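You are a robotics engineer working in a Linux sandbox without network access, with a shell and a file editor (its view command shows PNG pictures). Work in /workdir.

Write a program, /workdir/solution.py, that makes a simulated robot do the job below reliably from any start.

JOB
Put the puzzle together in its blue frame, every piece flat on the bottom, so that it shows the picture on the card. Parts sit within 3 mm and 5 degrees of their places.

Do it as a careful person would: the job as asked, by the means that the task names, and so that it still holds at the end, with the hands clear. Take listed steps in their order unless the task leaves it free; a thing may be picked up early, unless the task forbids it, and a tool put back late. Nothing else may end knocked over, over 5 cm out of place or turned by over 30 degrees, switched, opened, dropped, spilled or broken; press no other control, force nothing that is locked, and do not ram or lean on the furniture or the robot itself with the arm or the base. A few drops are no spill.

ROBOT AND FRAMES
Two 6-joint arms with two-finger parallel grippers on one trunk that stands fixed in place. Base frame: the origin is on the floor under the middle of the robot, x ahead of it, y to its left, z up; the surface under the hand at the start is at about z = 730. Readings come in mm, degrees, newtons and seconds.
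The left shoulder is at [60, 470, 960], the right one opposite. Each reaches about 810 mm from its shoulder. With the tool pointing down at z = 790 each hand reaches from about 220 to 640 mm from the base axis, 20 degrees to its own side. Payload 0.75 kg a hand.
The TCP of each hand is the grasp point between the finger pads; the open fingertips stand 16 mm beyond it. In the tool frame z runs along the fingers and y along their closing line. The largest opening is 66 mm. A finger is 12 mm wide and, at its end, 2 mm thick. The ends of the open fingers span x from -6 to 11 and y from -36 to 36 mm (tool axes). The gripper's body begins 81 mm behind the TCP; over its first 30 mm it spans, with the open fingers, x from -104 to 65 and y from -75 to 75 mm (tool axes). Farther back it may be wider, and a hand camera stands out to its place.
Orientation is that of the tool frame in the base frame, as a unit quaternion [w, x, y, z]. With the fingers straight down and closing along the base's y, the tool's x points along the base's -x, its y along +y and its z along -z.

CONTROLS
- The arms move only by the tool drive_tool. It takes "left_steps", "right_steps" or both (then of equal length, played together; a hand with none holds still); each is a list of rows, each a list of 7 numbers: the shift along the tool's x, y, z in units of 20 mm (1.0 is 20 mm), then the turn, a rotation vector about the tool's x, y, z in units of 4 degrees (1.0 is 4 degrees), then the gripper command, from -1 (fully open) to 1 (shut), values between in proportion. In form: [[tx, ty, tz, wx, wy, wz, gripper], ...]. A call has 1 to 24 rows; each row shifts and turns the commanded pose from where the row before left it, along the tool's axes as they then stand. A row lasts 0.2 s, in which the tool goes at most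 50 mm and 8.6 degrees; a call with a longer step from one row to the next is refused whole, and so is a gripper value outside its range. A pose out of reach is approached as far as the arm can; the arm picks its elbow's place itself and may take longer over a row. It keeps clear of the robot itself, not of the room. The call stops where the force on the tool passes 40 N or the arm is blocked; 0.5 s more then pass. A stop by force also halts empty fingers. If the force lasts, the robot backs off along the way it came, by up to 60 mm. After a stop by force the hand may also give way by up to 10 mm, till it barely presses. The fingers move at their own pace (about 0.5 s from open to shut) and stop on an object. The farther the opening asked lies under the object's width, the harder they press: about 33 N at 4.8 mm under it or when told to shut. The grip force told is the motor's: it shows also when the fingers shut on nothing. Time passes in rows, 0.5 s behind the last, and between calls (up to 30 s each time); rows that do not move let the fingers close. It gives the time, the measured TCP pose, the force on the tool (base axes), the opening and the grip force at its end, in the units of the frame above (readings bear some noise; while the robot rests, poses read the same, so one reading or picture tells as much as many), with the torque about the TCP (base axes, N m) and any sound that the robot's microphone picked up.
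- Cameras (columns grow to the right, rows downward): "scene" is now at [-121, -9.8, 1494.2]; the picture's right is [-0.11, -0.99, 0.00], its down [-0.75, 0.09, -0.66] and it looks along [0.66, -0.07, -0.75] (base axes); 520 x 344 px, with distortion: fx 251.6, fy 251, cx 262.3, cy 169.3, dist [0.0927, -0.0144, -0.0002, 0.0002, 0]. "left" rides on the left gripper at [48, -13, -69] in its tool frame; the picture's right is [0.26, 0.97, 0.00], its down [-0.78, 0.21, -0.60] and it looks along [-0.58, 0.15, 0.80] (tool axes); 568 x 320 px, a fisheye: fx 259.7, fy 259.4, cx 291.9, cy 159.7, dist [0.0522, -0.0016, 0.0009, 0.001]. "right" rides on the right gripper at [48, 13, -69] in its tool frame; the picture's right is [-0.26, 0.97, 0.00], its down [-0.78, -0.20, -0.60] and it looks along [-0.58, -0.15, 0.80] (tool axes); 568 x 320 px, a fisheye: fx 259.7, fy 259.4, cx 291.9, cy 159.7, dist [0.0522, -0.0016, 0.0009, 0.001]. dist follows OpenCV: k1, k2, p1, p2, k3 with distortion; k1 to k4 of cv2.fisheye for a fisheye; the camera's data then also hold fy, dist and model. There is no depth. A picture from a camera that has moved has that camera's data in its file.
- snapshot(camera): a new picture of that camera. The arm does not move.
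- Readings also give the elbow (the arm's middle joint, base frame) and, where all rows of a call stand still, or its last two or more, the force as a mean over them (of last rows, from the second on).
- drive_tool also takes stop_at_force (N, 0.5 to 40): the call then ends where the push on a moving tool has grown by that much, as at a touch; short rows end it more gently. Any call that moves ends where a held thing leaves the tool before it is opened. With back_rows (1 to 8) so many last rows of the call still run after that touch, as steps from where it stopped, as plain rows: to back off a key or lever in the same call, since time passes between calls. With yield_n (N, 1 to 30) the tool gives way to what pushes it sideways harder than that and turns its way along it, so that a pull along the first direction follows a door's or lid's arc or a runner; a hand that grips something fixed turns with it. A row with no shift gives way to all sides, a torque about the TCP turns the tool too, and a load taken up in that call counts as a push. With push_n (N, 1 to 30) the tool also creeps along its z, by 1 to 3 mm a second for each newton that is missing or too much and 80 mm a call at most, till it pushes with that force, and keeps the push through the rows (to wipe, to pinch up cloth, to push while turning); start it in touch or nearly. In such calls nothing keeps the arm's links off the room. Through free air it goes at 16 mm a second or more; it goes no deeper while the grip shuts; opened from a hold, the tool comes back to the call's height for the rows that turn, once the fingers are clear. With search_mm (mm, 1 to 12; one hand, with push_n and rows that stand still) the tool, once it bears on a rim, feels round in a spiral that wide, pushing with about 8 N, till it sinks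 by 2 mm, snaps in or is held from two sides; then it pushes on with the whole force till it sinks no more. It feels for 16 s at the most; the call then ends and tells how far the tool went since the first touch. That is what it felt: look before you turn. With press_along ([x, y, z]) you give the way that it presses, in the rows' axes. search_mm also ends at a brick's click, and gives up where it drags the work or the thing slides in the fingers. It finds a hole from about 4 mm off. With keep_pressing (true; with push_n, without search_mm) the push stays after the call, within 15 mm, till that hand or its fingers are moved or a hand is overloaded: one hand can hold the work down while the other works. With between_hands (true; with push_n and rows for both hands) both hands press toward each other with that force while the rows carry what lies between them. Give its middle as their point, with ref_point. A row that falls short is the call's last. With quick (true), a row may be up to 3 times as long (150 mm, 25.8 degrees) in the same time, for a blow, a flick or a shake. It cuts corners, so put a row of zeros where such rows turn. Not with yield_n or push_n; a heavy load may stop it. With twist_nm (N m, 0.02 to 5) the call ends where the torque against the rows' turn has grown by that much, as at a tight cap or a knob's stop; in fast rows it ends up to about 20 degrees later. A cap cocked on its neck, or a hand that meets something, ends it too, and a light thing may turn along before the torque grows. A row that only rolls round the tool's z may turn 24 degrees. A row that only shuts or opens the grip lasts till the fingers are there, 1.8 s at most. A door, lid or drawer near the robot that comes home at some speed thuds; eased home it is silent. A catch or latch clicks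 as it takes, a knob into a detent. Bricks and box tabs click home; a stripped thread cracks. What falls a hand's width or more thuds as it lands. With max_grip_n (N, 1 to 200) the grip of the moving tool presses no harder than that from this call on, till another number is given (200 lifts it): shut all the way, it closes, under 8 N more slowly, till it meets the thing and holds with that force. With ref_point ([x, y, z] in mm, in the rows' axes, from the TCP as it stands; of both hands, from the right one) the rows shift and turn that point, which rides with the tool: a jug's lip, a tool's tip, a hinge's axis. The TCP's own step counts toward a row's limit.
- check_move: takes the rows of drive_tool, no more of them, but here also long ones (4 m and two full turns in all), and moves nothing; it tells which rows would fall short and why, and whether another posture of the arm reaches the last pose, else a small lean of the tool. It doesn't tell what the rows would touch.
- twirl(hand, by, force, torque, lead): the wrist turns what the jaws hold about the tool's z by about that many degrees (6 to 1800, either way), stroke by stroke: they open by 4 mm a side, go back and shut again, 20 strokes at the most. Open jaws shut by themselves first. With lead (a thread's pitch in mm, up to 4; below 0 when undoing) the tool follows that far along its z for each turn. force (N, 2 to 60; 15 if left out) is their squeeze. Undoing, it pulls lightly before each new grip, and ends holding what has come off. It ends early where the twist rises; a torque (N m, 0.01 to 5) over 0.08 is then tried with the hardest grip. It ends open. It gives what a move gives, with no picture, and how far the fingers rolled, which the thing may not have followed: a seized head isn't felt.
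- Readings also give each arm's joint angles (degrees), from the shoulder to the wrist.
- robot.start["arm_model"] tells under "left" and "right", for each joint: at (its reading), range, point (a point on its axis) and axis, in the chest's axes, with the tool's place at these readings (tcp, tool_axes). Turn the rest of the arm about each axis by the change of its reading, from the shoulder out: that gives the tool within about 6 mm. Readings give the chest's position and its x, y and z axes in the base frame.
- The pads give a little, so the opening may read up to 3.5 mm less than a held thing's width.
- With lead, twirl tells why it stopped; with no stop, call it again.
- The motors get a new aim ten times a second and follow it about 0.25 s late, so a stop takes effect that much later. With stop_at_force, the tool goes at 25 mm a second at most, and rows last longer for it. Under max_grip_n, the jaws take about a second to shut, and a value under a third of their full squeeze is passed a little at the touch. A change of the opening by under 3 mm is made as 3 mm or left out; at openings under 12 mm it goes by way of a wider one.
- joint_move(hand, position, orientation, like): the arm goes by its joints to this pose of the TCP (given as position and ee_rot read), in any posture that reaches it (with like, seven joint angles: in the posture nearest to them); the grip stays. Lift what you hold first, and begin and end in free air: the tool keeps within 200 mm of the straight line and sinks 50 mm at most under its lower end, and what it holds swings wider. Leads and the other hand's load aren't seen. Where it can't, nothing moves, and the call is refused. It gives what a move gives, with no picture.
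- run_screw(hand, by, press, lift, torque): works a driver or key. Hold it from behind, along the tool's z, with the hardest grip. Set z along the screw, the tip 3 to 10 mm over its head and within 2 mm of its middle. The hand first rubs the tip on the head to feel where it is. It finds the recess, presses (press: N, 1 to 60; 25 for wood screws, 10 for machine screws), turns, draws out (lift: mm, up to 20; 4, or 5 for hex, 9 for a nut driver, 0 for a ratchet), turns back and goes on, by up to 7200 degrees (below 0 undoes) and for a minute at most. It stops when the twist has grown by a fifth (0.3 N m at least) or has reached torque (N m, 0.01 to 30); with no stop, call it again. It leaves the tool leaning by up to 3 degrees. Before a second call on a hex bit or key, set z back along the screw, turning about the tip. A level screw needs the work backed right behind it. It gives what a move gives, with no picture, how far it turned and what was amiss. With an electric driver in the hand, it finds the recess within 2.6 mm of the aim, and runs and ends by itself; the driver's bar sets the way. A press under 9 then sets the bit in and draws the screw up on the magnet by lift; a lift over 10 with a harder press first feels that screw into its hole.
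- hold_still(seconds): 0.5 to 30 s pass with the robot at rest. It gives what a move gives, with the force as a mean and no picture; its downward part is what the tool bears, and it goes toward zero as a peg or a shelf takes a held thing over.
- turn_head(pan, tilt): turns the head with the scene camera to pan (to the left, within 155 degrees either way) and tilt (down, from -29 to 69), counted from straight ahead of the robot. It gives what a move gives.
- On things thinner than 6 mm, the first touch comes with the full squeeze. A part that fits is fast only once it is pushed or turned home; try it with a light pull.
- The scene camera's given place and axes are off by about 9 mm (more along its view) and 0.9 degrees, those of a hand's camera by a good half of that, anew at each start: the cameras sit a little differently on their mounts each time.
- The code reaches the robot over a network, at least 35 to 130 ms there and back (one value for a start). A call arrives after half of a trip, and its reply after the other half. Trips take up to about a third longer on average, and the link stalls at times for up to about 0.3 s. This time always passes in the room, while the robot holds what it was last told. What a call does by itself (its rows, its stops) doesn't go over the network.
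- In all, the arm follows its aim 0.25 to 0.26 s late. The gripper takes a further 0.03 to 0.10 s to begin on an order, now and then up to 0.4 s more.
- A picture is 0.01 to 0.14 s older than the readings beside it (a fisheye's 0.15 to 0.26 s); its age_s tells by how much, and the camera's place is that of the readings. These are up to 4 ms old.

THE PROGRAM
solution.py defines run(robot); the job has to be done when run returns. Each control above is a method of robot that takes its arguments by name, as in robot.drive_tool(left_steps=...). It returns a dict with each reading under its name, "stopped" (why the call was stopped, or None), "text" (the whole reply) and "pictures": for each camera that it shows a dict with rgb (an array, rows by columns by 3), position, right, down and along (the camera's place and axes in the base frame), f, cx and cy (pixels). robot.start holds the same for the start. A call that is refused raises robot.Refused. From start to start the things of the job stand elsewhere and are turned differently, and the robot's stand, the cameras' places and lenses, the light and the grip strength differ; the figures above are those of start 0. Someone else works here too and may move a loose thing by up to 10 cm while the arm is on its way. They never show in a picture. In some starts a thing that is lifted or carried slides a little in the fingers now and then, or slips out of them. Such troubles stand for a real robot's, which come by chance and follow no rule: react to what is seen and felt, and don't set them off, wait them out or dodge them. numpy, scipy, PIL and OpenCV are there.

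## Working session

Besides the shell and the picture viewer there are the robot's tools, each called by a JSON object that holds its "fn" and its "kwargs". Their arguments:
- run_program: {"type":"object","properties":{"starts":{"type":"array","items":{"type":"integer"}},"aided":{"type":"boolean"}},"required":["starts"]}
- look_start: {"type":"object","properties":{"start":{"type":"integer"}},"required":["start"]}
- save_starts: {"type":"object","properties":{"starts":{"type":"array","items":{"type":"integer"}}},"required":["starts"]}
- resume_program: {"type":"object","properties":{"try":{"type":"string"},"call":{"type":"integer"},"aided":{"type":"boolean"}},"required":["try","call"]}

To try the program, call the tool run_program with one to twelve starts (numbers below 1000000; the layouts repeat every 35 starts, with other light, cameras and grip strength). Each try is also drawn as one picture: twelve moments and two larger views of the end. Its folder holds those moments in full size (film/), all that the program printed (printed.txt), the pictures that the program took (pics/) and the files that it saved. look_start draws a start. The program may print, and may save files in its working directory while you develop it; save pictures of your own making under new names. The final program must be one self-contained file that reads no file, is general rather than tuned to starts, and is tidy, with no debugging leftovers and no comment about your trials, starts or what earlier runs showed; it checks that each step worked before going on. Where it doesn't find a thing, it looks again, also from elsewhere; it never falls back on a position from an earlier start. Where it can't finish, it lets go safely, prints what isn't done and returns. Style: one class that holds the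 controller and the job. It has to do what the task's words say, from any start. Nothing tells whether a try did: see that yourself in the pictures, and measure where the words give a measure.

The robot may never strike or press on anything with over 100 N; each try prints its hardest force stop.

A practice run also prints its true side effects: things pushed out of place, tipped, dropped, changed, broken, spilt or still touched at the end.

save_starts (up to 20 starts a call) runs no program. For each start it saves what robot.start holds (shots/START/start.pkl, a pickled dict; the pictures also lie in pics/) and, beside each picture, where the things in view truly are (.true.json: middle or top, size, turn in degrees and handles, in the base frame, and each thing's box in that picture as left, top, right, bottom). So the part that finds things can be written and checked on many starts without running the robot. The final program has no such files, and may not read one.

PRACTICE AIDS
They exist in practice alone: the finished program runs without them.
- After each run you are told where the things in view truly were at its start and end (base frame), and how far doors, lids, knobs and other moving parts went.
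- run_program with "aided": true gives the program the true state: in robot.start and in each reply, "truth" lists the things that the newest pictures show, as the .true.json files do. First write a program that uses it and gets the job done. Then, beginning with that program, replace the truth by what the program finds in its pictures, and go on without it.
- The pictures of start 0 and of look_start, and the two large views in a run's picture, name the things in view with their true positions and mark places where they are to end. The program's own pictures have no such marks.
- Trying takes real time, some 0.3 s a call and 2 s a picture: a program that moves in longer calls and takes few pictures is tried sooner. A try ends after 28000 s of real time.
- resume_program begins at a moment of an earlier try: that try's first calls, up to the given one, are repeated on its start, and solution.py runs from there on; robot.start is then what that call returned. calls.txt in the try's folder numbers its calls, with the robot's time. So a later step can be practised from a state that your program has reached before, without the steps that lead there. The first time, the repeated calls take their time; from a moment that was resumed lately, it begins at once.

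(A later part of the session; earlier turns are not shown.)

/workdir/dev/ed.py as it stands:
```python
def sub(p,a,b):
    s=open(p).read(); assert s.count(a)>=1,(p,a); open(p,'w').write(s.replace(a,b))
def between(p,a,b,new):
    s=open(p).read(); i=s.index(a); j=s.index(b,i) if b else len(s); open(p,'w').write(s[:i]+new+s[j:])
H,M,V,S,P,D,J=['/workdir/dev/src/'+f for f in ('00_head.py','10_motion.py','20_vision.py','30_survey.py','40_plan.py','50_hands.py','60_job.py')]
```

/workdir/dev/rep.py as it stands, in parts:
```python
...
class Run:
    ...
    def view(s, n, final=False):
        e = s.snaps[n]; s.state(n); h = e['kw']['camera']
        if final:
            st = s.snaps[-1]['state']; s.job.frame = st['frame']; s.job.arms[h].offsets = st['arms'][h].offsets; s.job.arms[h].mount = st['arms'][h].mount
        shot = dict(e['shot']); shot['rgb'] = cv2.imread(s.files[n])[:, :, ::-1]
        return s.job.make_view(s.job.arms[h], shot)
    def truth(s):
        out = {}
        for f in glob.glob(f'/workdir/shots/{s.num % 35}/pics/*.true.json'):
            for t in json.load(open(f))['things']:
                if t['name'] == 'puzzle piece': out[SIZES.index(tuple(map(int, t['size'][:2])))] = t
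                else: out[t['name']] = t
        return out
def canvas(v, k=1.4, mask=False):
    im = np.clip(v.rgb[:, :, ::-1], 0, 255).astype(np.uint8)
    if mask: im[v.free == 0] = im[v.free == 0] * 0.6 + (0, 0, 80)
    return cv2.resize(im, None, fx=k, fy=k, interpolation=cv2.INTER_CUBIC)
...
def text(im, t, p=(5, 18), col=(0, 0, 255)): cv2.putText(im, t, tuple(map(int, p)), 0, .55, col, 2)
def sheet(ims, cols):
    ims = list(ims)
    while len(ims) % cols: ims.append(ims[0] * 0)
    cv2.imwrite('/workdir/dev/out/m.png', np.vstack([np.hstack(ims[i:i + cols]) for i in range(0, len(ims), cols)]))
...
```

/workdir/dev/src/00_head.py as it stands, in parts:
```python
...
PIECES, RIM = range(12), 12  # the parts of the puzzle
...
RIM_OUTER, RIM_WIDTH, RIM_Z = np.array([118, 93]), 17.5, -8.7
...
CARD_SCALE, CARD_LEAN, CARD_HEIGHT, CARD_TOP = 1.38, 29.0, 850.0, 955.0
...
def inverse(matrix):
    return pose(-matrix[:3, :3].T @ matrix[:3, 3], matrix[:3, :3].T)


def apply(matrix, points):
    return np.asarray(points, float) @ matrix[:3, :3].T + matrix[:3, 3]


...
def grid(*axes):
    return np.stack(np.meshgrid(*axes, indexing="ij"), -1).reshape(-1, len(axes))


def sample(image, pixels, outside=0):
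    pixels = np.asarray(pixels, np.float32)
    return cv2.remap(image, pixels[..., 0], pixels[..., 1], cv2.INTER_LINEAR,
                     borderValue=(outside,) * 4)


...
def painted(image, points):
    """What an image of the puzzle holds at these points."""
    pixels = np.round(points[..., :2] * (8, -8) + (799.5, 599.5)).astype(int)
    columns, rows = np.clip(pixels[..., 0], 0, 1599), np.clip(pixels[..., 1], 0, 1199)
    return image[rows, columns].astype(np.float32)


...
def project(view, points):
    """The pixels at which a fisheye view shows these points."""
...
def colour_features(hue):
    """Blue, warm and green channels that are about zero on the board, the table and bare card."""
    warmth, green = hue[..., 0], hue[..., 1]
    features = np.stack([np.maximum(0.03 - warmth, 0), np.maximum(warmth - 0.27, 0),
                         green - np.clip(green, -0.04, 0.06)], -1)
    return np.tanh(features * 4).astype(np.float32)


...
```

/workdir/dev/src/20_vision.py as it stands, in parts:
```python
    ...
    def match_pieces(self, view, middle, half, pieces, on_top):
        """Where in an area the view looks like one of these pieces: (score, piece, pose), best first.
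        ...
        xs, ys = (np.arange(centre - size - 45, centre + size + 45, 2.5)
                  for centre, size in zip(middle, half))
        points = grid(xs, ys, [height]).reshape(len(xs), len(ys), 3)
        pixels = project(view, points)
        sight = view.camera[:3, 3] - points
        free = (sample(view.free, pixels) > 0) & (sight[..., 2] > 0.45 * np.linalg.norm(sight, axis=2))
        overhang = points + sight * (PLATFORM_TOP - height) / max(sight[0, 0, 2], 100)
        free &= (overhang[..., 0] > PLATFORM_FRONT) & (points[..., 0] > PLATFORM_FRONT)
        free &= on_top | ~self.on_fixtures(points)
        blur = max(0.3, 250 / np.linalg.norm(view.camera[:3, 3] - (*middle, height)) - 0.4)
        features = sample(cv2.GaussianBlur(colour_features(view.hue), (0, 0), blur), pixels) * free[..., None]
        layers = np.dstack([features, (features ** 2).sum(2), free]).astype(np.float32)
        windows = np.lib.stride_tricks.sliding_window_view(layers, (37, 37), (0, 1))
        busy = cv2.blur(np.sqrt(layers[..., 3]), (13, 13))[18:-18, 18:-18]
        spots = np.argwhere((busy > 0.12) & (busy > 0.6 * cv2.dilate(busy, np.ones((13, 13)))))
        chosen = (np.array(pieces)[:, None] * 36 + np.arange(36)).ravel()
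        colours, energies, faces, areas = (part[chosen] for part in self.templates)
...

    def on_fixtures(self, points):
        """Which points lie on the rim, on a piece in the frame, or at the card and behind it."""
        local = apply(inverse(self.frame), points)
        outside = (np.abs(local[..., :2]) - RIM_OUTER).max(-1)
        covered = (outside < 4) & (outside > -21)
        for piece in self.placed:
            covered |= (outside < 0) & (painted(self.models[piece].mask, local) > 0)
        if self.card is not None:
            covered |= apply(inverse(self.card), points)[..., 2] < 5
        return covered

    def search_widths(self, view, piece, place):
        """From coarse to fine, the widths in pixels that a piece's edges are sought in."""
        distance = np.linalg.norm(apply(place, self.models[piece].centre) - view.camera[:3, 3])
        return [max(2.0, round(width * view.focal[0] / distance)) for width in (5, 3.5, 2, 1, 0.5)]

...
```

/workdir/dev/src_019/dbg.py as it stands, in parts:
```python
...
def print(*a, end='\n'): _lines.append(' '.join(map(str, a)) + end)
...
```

```bash
cd /workdir/dev; for s in 12 29 30; do echo == $s; grep -m1 "card" /workdir/runs/021_start$s/notes.txt | cut -c1-250; done; cat > /tmp/a.py <<'E'
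from rep import *
for s,p in ((12,10),(29,5),(30,10),(21,10)):
    r=Run(f'021_start{s}'); t=r.truth()
    print(s,p,{k:v for k,v in t[p].items() if k in('middle','turn','size','top')}, r.snaps[-1]['state']['frame'][:3,3])
    for k,v in t.items():
        if k!=p and 'middle' in v and np.linalg.norm(np.array(v['middle'][:2])-t[p]['middle'][:2])<110: print('    ',k,v['middle'],v.get('size'))
E
python < /tmp/a.py; cat g5.py; cat g1.py
```

```text
== 12
147.6 frame [431.32 -76.15 760.76] card True {11: 1.22, 7: 1.17, 6: 1.13, 1: 1.22, 8: 1.08, 9: 1.27, 4: 1.26, 0: 1.25, 3: 1.21, 2: 1.21, 5: 0.99}
== 29
144.9 frame [431.3  -73.77 761.65] card True {11: 1.24, 9: 1.23, 3: 1.17, 6: 1.06, 8: 1.11, 7: 1.21, 0: 1.26, 1: 1.21, 2: 1.2, 4: 1.25, 10: 1.06}
== 30
128.3 frame [ 328.43 -127.06  759.97] card True {11: 1.21, 7: 1.16, 1: 1.17, 3: 1.21, 8: 1.1, 9: 1.24, 6: 1.15, 4: 1.22, 0: 1.19, 2: 1.2, 5: 0.94}
12 10 {'size': [74.0, 48.0, 16.0]} [431.32 -76.15 760.76]
29 5 {'size': [80.0, 52.0, 16.0]} [431.3  -73.77 761.65]
30 10 {'size': [74.0, 48.0, 16.0]} [ 328.43 -127.06  759.97]
21 10 {'size': [74.0, 48.0, 16.0]} [ 433.5  -173.13  760.85]
from rep import *
ims=[]
for a in sys.argv[2:]:
    name,n=a.split(':'); n=int(n); R=Run(name); v=R.view(n); j=R.job; im=canvas(v,float(sys.argv[1]))
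    for i,k in j.loose.items(): dots(im,v,apply(k.pose,j.models[i].edges['point']),(0,255,255))
    text(im,a); ims.append(im)
sheet(ims,2 if len(ims)<=4 else 3)
from rep import *
R=Run(sys.argv[1]); ims=[]
for n in map(int,sys.argv[3:]):
    v=R.view(n); j=R.job; im=canvas(v,float(sys.argv[2]))
    if n+1<len(R.snaps): R.state(n+1)
    P=j.puzzle if j.puzzle is not None else j.frame
    if P is not None: dots(im,v,apply(P,j.landmarks(v,P)['point']))
    a=j.arms[v.arm.hand]
    if a.held: dots(im,v,apply(j.tool(v.arm)@a.held.pose,j.models[a.held.piece].edges['point']),(255,0,255))
    for i,k in j.loose.items(): dots(im,v,apply(k.pose,j.models[i].outline),(0,255,255))
    text(im,str(n)); ims.append(im)
sheet(ims,2 if len(ims)<=4 else 3)
```

```bash
cd /workdir/dev; cat > /tmp/a.py <<'E'
from rep import *
ims=[]
for s,p,pos in ((12,10,(622,268,752)),(29,5,(599,-481,751)),(30,10,(425,214,750))):
    r=Run(f'021_start{s}'); t=r.truth(); print(t[p])
    c=[]
    for n in range(0,30):
        v=r.view(n,final=True); u=project(v,np.array([pos],float))[0]; d=np.linalg.norm(v.camera[:3,3]-pos)
        if 20<u[0]<548 and 20<u[1]<300 and v.free[int(u[1]),int(u[0])]: c.append((d,n,u))
    c.sort(key=lambda e:e[0]); print([(round(d),n) for d,n,u in c])
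    for d,n,u in c[:2]:
        v=r.view(n,final=True); im=canvas(v,1.5); cv2.circle(im,tuple((u*1.5).astype(int).tolist()),60,(0,255,0),1); text(im,f'{s}:{n}'); ims.append(im)
        j=r.job; print('  ',n,[(round(a,2),b,apply(T,j.models[b].centre).round()) for a,b,T in j.match_pieces(v,np.array(pos[:2]),(40,40),list(PIECES),False)][:4])
sheet(ims,2)
E
rm -f out/m.png; python < /tmp/a.py
```

```text
{'name': 'puzzle piece', 'centre': [622.0, 268.0, 744.0], 'size': [74.0, 48.0, 16.0], 'yaw': 1.0, 'tilt': 9, 'foot_top_z': [730.0, 757.0], 'box': [201, 152, 231, 187]}
[(319, 23), (329, 28), (437, 26), (471, 13), (475, 22), (563, 5), (573, 9), (592, 4), (801, 16)]
   23 []
   28 []
{'name': 'puzzle piece', 'centre': [599.0, -481.0, 743.0], 'size': [80.0, 52.0, 16.0], 'yaw': -85.0, 'tilt': 8, 'foot_top_z': [728.0, 757.0]}
[(318, 21), (354, 20), (540, 0), (589, 18)]
   21 []
   20 []
{'name': 'puzzle piece', 'centre': [425.0, 214.0, 747.0], 'size': [74.0, 48.0, 16.0], 'yaw': 59.0, 'tilt': 0, 'foot_top_z': [739.0, 755.0], 'box': [175, -37, 239, 25]}
[(316, 12), (319, 23), (325, 24), (345, 9), (399, 8), (424, 29), (448, 7), (466, 13), (488, 5), (502, 6), (503, 17), (513, 22), (549, 18)]
   12 [(0.67, 8, array([420., 209., 752.]))]
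   23 [(0.68, 8, array([420., 212., 752.])), (0.67, 10, array([420., 214., 752.]))]
```

View /workdir/dev/out/m.png

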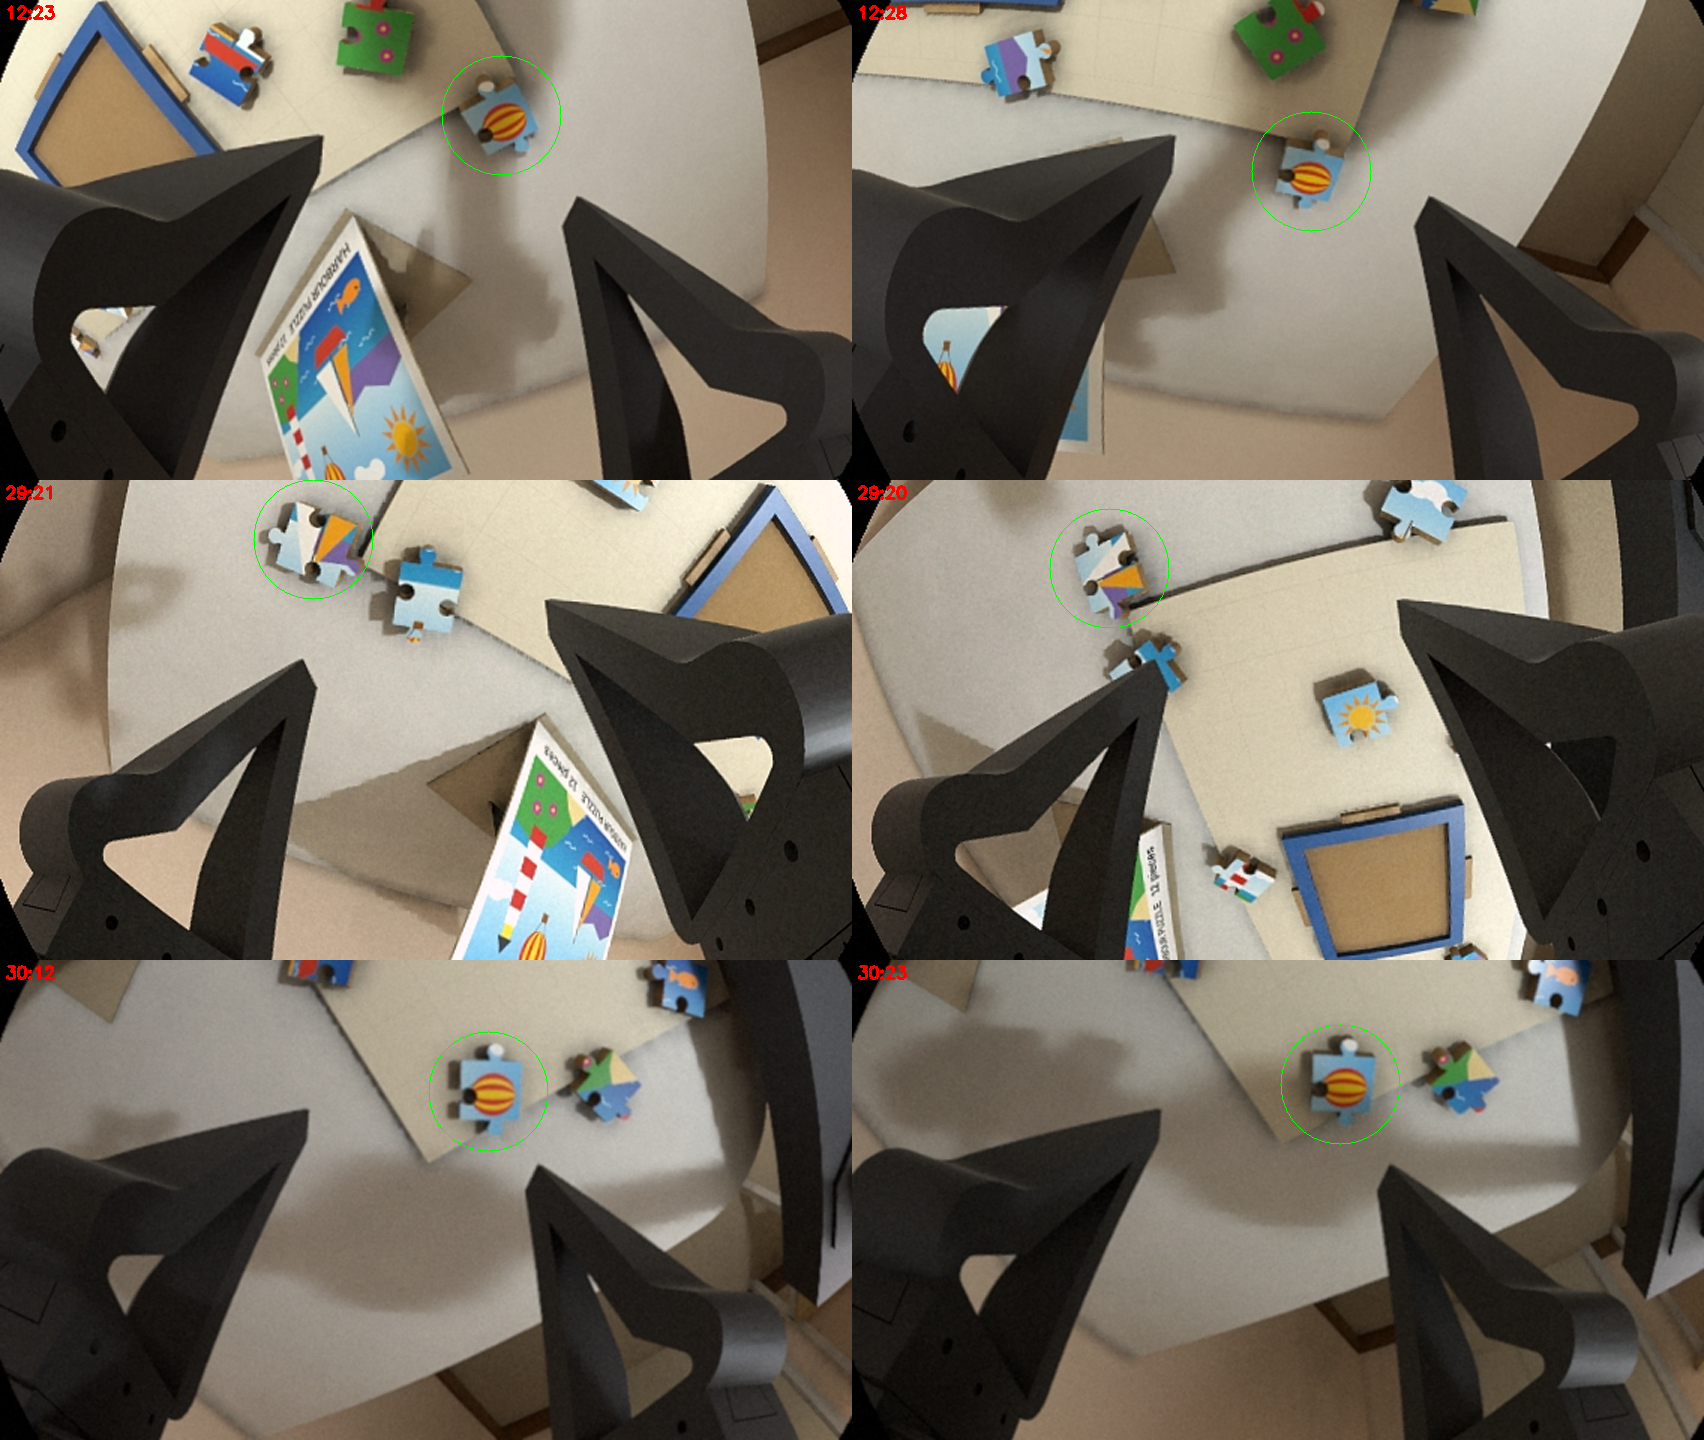

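```bash
cd /workdir/dev; cat > /tmp/a.py <<'E'
from rep import *
ims=[]
for s,p,pos,ns in ((12,10,(622,268,752),(23,28)),(29,5,(599,-481,751),(21,20)),(30,10,(425,214,755),(12,23))):
    r=Run(f'021_start{s}'); t=r.truth(); j=r.job
    for n in ns:
        v=r.view(n,final=True); 
        pts=grid(np.arange(-24,25)*2.5+pos[0],np.arange(-24,25)*2.5+pos[1],[pos[2]]).reshape(49,49,3); px=project(v,pts)
        f=sample(colour_features(v.hue),px); rgb=sample(v.rgb,px)
        print(s,n,'tint',np.median(v.arm.tints,0),'fixt',j.on_fixtures(pts).mean(),'bg',f[:4].reshape(-1,3).mean(0),f[-4:].reshape(-1,3).mean(0), 'hue',sample(v.hue,px)[:4].reshape(-1,2).mean(0), sample(v.hue,px)[-4:].reshape(-1,2).mean(0))
        g=np.clip(np.dstack([f[...,0],abs(f[...,2]),f[...,1]])*255,0,255).astype(np.uint8)
        ims+= [cv2.resize(x,None,fx=5,fy=5,interpolation=cv2.INTER_NEAREST) for x in (np.clip(rgb[...,::-1],0,255).astype(np.uint8),g)]
    f=j.templates[0][p*36].reshape(3,37,37).transpose(1,2,0); g=np.clip(np.dstack([f[...,0],abs(f[...,2]),f[...,1]])*255,0,255).astype(np.uint8)
    ims.append(cv2.resize(np.pad(g,((6,6),(6,6),(0,0))),None,fx=5,fy=5,interpolation=cv2.INTER_NEAREST))
sheet(ims,5)
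E
rm -f out/m.png; python < /tmp/a.py
```

```text
12 23 tint [1.02 0.98 0.99] fixt 0.8758850478967097 bg [0. 0. 0.] [0. 0. 0.] hue [0.11 0.01] [0.05 0.01]
12 28 tint [1.02 0.98 1.  ] fixt 0.8758850478967097 bg [0. 0. 0.] [0. 0. 0.] hue [0.11 0.01] [0.04 0.01]
29 21 tint [0.97 1.02 1.01] fixt 0.7988338192419825 bg [0. 0. 0.] [0. 0. 0.] hue [0.02 0.  ] [0.03 0.01]
29 20 tint [0.97 1.02 1.01] fixt 0.7988338192419825 bg [0.01 0.   0.  ] [0. 0. 0.] hue [0.04 0.01] [0.03 0.01]
30 12 tint [0.99 1.   1.01] fixt 0.5152019991670137 bg [0.01 0.   0.  ] [0. 0. 0.] hue [0.04 0.01] [0.06 0.01]
30 23 tint [0.99 1.   1.01] fixt 0.5152019991670137 bg [0.02 0.   0.  ] [0. 0. 0.] hue [0.04 0.01] [0.1  0.01]
```

View /workdir/dev/out/m.png

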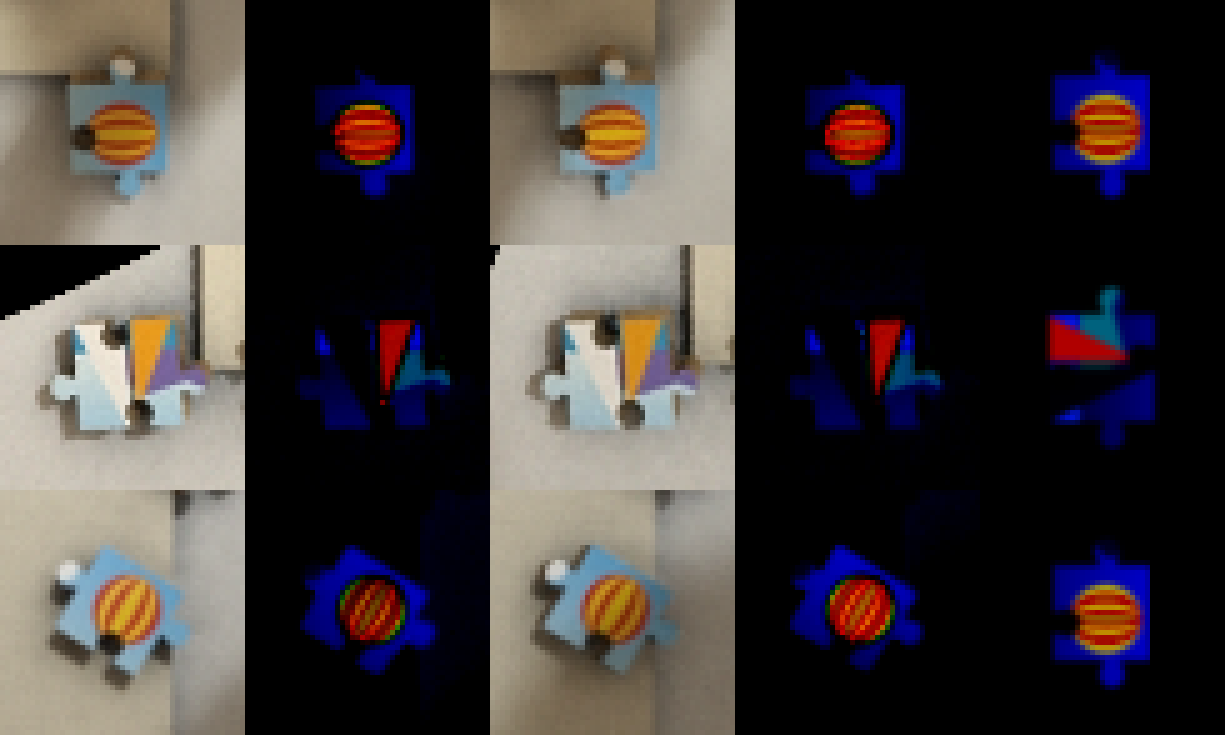

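```bash
cd /workdir/dev; cat > /tmp/e.py <<'E'
from ed import *
sub(V,"free &= on_top | ~self.on_fixtures(points)","free &= (on_top | ~self.on_frame(points)) & ~self.behind_card(view, points)")
between(V,"    def on_fixtures(","    def search_widths",'''    def on_frame(self, points):
        """Which points lie on the rim or on a piece in the frame."""
        local = apply(inverse(self.frame), points)
        outside = (np.abs(local[..., :2]) - RIM_OUTER).max(-1)
        covered = (outside < 4) & (outside > -21)
        for piece in self.placed:
            covered |= (outside < 0) & (painted(self.models[piece].mask, local) > 0)
        return covered

    def behind_card(self, view, points):
        """Which points a view shows the card's picture at."""
        if self.card is None:
            return np.zeros(points.shape[:-1], bool)
        eye, local = apply(inverse(self.card), view.camera[:3, 3]), apply(inverse(self.card), points)
        share = eye[2] / (eye[2] - local[..., 2] + 1e-9)
        crossing = eye + share[..., None] * (local - eye)
        return (share > 0) & (np.abs(crossing[..., :2]) < CARD_SCALE * np.array([108, 83])).all(-1)

''')
E
python < /tmp/e.py; grep -n "on_fixtures" src/*; awk '$1>=124 && $1<=186' /workdir/runs/021_start21/notes.txt | cut -c1-150 | head -60
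```

```text
124.8 frame [-0.29 -0.04 -0.29  0.05 -0.08  0.03] 0.87 271
124.8 SEAT 9 [-0.06  0.84 -0.4   0.42 -0.04  0.01] 0.98 -0.2
124.8 == piece 10 left [-1. -0.] 33.0 True [630.75  87.95 752.33]
135.5 pick 15.0 [-1.35 -0.56 16.28 -0.27  0.13 -0.06] 0.94
137.1 pick 0.0 [-2.42 -3.32  6.99 -0.63  0.58  0.49] 0.91
138.4 pick 15.0 [-1.13 -0.31 13.91 -0.02  0.12 -0.21] 0.94
139.8 pick 0.0 [-1.45 -1.52  6.84 -0.37  0.65  0.21] 0.94
141.1 pick 15.0 [ 1.05  0.32  9.93  0.09 -0.35 -0.07] 0.93
142.4 pick 0.0 [-0.49 -1.85  6.78 -0.25  0.02 -0.1 ] 0.92
143.8 pick 15.0 [ 1.13  0.84  9.86 -0.19 -0.21  0.02] 0.92
145.1 pick 0.0 [-2.27 -2.    6.81 -0.21  0.48  0.07] 0.93
146.4 pick 15.0 [ 0.77  1.36  9.37  0.43 -0.35 -0.05] 0.94
147.8 pick 0.0 [-1.45 -1.92  6.84 -0.42  0.43  0.08] 0.94
147.8 GIVE UP 10
150.7 == piece 10 left [-1. -0.] 33.0 True [632.39  93.66 747.98]
155.1 pick 15.0 [ 0.35  0.06 13.69 -0.32 -0.47  0.19] 0.94
156.5 pick 0.0 [-0.87 -2.14  6.95 -0.59  0.57  0.13] 0.94
157.8 pick 15.0 [ 0.73 -0.28 10.62  0.22 -0.1  -0.02] 0.93
159.2 pick 0.0 [-1.15 -1.33  6.66 -0.11  0.62  0.47] 0.94
160.5 pick 15.0 [ 0.84  1.55  6.34  0.33 -0.34 -0.01] 0.94
161.6 pick 0.0 [-1.31 -2.32  6.84 -0.44  0.51  0.  ] 0.94
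163.0 pick 15.0 [ 2.57  1.92  6.76  0.02 -0.44 -0.03] 0.94
164.1 pick 0.0 [-0.74 -2.81  6.82 -0.23 -0.19 -0.08] 0.91
165.4 pick 15.0 [-0.41  2.49  9.46  0.5  -0.56 -0.04] 0.95
166.7 pick 0.0 [-0.9  -0.68  6.84 -0.34  0.76  0.23] 0.93
166.7 GIVE UP 10
169.5 == piece 10 left [-1. -0.] 33.0 True [632.44  93.81 747.81]
173.8 pick 15.0 [ 0.39  1.6  13.06  0.76 -0.84 -0.06] 0.95
175.2 pick 0.0 [-1.93 -1.75  6.86 -0.34  0.25  0.15] 0.93
176.5 pick 15.0 [ 1.17  0.02 10.61  0.13 -0.16 -0.05] 0.93
177.8 pick 0.0 [-0.4  -2.03  6.9  -0.61  0.39  0.17] 0.93
179.2 pick 15.0 [ 0.18 -0.49 11.4   0.07 -0.18 -0.18] 0.93
180.5 pick 0.0 [-1.31 -1.28  6.66 -0.13  0.81  0.21] 0.93
181.9 pick 15.0 [ 1.58  2.77  7.12  0.53 -0.59 -0.24] 0.94
183.0 pick 0.0 [-0.81 -1.9   6.81 -0.25 -0.    0.16] 0.93
184.4 pick 15.0 [1.33 1.81 8.46 0.47 0.09 0.16] 0.94
185.7 pick 0.0 [-1.97 -2.43  7.04 -0.73  0.4  -0.08] 0.94
185.7 GIVE UP 10
```

```bash
cd /workdir/dev; grep -n -A3 "^135.5\|^137.1" /workdir/runs/021_start21/notes.txt | cut -c1-100 | head; grep "== piece 10" /workdir/runs/021_start21/notes.txt | cut -c1-100 | awk 'NR%5==1' | head -20; grep "^[0-9.]* pick 0.0" /workdir/runs/021_start21/notes.txt | awk 'NR%25==0' | cut -c1-90
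```

```text
113:135.5 pick 15.0 [-1.35 -0.56 16.28 -0.27  0.13 -0.06] 0.94
114-   snap 43 call 103
115:137.1 pick 0.0 [-2.42 -3.32  6.99 -0.63  0.58  0.49] 0.91
116-   snap 44 call 105
117-138.4 pick 15.0 [-1.13 -0.31 13.91 -0.02  0.12 -0.21] 0.94
118-   snap 45 call 107
124.8 == piece 10 left [-1. -0.] 33.0 True [630.75  87.95 752.33]
279.8 == piece 10 left [-1. -0.] 38.0 True [632.44  93.8  748.17]
375.9 == piece 10 left [-1. -0.] 36.0 True [632.88  93.82 748.29]
470.8 == piece 10 left [-1. -0.] 38.0 True [632.47  93.72 748.17]
567.9 == piece 10 left [-1. -0.] 32.0 True [632.31  93.9  748.17]
666.8 == piece 10 left [-1. -0.] 37.0 True [632.27  93.87 748.06]
764.3 == piece 10 left [-1. -0.] 37.0 True [632.7   93.6  748.42]
862.0 == piece 10 left [-1. -0.] 33.0 True [632.83  93.73 748.21]
965.6 == piece 10 left [-0. -1.] 33.0 True [628.54  94.   747.66]
254.3 pick 0.0 [-0.87 -1.97  2.04 -0.23  0.45  0.44] 0.95
313.1 pick 0.0 [-0.32 -1.29  1.93  0.02  0.45  0.42] 0.95
387.4 pick 0.0 [-0.69 -1.26  2.15 -0.29  0.18  0.17] 0.95
460.1 pick 0.0 [-0.7  -1.65  1.99 -0.07  0.01  0.39] 0.96
522.8 pick 0.0 [-0.72 -2.55  6.95 -0.31  0.26  0.01] 0.95
624.0 pick 0.0 [-2.32 -0.57  6.94 -0.43  0.33  0.04] 0.97
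714.1 pick 0.0 [-0.76 -1.47  6.76 -0.35  0.56  0.1 ] 0.97
811.2 pick 0.0 [-0.18 -1.88  1.87 -0.32  0.1  -0.02] 0.93
890.2 pick 0.0 [-0.66 -0.3   1.83  0.19  0.39  0.19] 0.96
960.4 pick 0.0 [-0.02 -2.07  1.93 -0.17  0.74  0.39] 0.86
1270.9 pick 0.0 [-0.68  0.12  1.41  0.37 -0.07  0.05] 0.77
```

```bash
cd /workdir/dev; n=$(grep -B1 "^254.3 pick" /workdir/runs/021_start21/notes.txt | head -1 | awk '{print $2}'); m=$(grep -B1 "^1270.9 pick" /workdir/runs/021_start21/notes.txt | head -1 | awk '{print $2}'); echo $n $m; rm -f out/m.png; python g1.py 021_start21 1.5 42 44 $n $m
```

```text
99 601
```

View /workdir/dev/out/m.png

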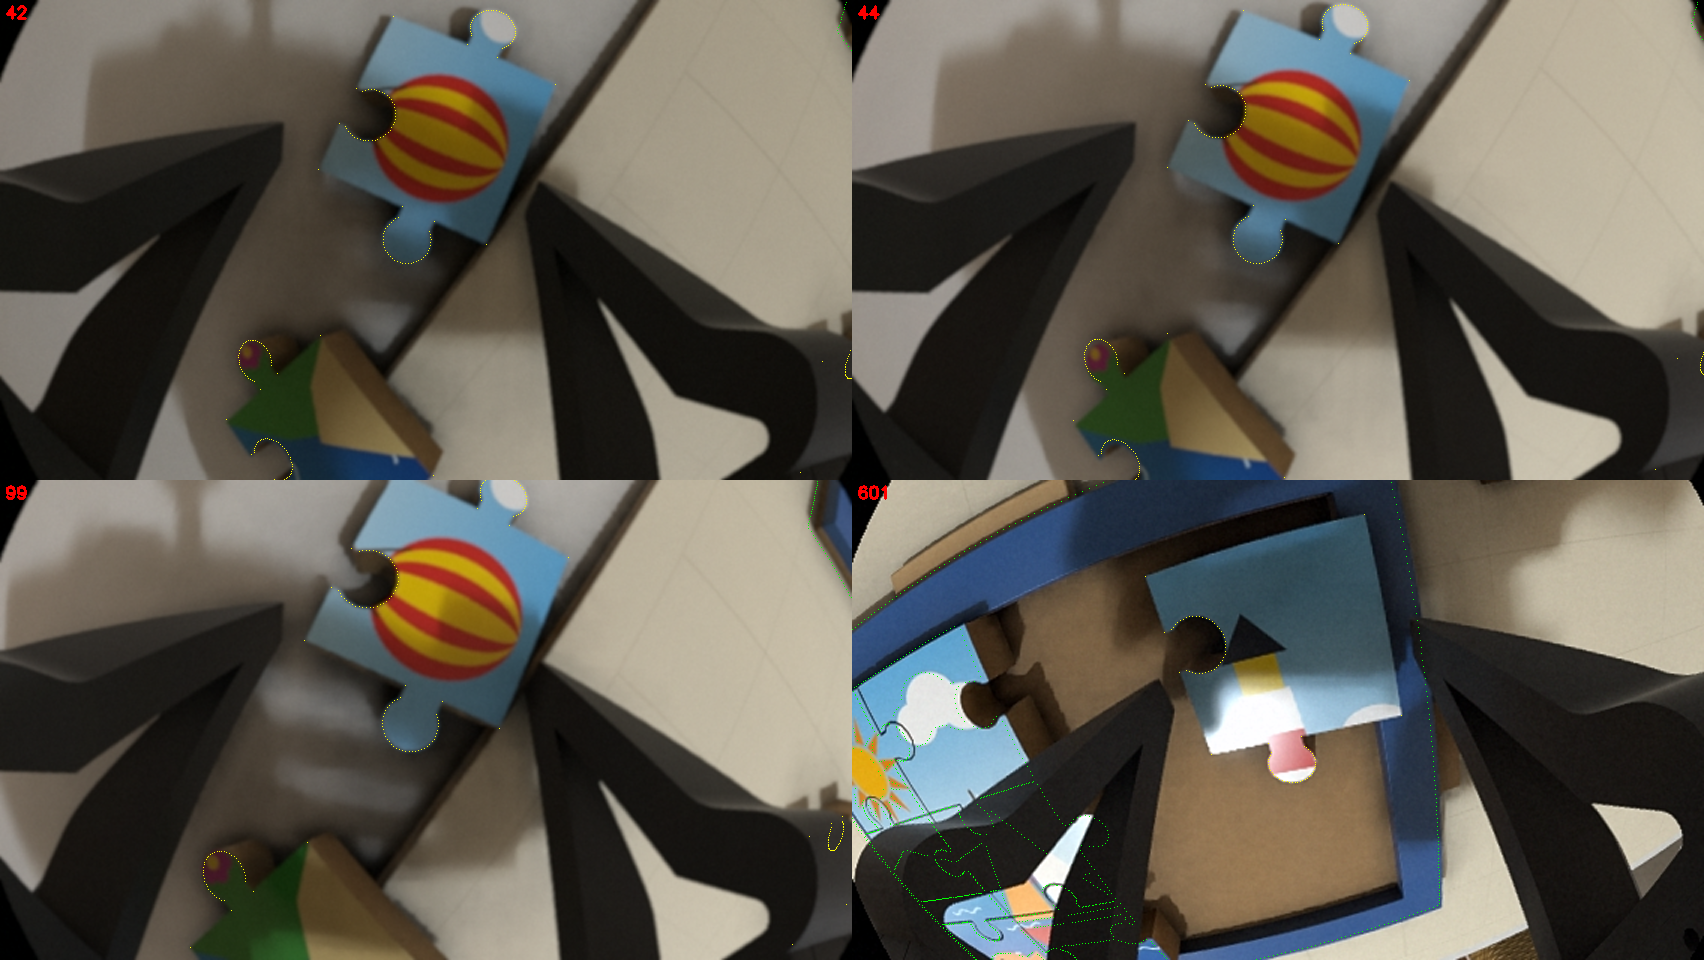

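```bash
cd /workdir/dev; cat > /tmp/a.py <<'E'
import glob,json
for s in range(0,35,3):
    o={}
    for f in glob.glob(f'/workdir/shots/{s}/pics/*.true.json'):
        for t in json.load(open(f))['things']:
            if t['name']!='puzzle piece': o[t['name']]=t
    print(s,[(k,v.get('centre'),v['size'],v.get('yaw')) for k,v in o.items()])
E
python /tmp/a.py | cut -c1-330; cat p1.py
```

```text
0 [('puzzle frame', [430.0, -225.0, 745.0], [236.0, 186.0, 13.0], -90.0), ('cream project board', [430.0, -225.0, 737.0], [740.0, 340.0, 15.0], -90.0)]
3 [('puzzle frame', [430.0, -225.0, 745.0], [236.0, 186.0, 13.0], -90.0), ('cream project board', [430.0, -225.0, 737.0], [740.0, 340.0, 15.0], -90.0)]
6 [('puzzle frame', [380.0, -175.0, 745.0], [236.0, 186.0, 13.0], -90.0), ('cream project board', [380.0, -175.0, 737.0], [740.0, 340.0, 15.0], -90.0)]
9 [('puzzle frame', [430.0, -225.0, 745.0], [236.0, 186.0, 13.0], -90.0), ('cream project board', [430.0, -225.0, 737.0], [740.0, 340.0, 15.0], -90.0)]
12 [('puzzle frame', [430.0, -75.0, 745.0], [236.0, 186.0, 13.0], -90.0), ('cream project board', [430.0, -75.0, 737.0], [740.0, 340.0, 15.0], -90.0)]
15 [('puzzle frame', [430.0, -225.0, 745.0], [236.0, 186.0, 13.0], -90.0), ('cream project board', [430.0, -225.0, 737.0], [740.0, 340.0, 15.0], -90.0)]
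18 [('puzzle frame', [380.0, -125.0, 745.0], [236.0, 186.0, 13.0], -90.0), ('cream project board', [380.0, -125.0, 737.0], [740.0, 340.0, 15.0], -90.0), ('harbour picture card', [695.0, -179.0, 841.0], [300.0, 160.0, 221.0], -87.0)]
21 [('puzzle frame', [430.0, -175.0, 745.0], [236.0, 186.0, 13.0], -90.0), ('cream project board', [430.0, -175.0, 737.0], [740.0, 340.0, 15.0], -90.0)]
24 [('puzzle frame', [380.0, -225.0, 745.0], [236.0, 186.0, 13.0], -90.0), ('cream project board', [380.0, -225.0, 737.0], [740.0, 340.0, 15.0], -90.0), ('harbour picture card', [726.0, -257.0, 841.0], [300.0, 160.0, 221.0], -66.0)]
27 [('puzzle frame', [480.0, -75.0, 745.0], [236.0, 186.0, 13.0], -90.0), ('cream project board', [480.0, -75.0, 737.0], [740.0, 340.0, 15.0], -90.0)]
30 [('puzzle frame', [330.0, -125.0, 745.0], [236.0, 186.0, 13.0], -90.0), ('cream project board', [330.0, -125.0, 737.0], [740.0, 340.0, 15.0], -90.0), ('harbour picture card', [667.0, -203.0, 841.0], [300.0, 160.0, 221.0], -67.0)]
33 [('box of coloured card', [245.0, -930.0, 769.0], [215.0, 300.0, 24.0], 180.0)]
exec(open('rep.py').read())
def truth(n):
    out={}
    for f in glob.glob(f'/workdir/shots/{n}/pics/*.true.json'):
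        for t in json.load(open(f))['things']:
            if t['name']=='puzzle piece': out[SIZES.index(tuple(map(int,t['size'][:2])))]=t
            else: out[t['name']]=t
    return out
j=None;tot=0
for n in range(35):
    tr=truth(n)
    tr.setdefault('puzzle frame',tr.get('cream project board'))
    if tr['puzzle frame'] is None: print(n,'no frame');continue
    if j is None: j=PuzzleJob(SimpleNamespace(start=pickle.load(open('../shots/0/start.pkl','rb'))));j.allowed=lambda a,t:True
    j.frame=pose((*tr['puzzle frame']['centre'][:2],758),turn('z',-90));c=tr.get('harbour picture card')
    j.card=pose((*c['centre'][:2],851),turn('z',c['yaw'])@turn('x',61)) if c else pose((j.frame[0,3]+320,j.frame[1,3],851),turn('z',-90)@turn('x',61))
    j.placed={};j.loose={i:SimpleNamespace(pose=pose(np.add(tr[i]['centre'],(0,0,8)),turn('z',tr[i]['yaw']))@pose(-bbc(j.models[i]))) for i in PIECES if i in tr}
    out=[];t=time.time()
    for i in PIECES:
        if i not in j.loose: j.placed[i]=np.eye(4);out.append(f'({i}?)')
    for k in range(30):
        if not j.loose: break
        p=j.next_move()
        if p is None: out.append(f'FAIL{[(i,j.centre_of(i)[:2].round().tolist()) for i in j.loose]}');break
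        i,(arm,g,rest)=p;out.append(f'{i}'+arm.hand[0]+str(int(round(np.degrees(np.arccos(-g.tool[2,2])))))+('k' if abs(g.facing[(sum(divmod(i,4)))%2])<.5 else '')+('>' if rest is not None else ''))
        if rest is None: del j.loose[i];j.placed[i]=np.eye(4)
        else: j.loose[i].pose=rest;tot+=1
    print(n,j.frame[:2,3].astype(int),' '.join(out),f'{time.time()-t:.0f}s')
print(tot)
```

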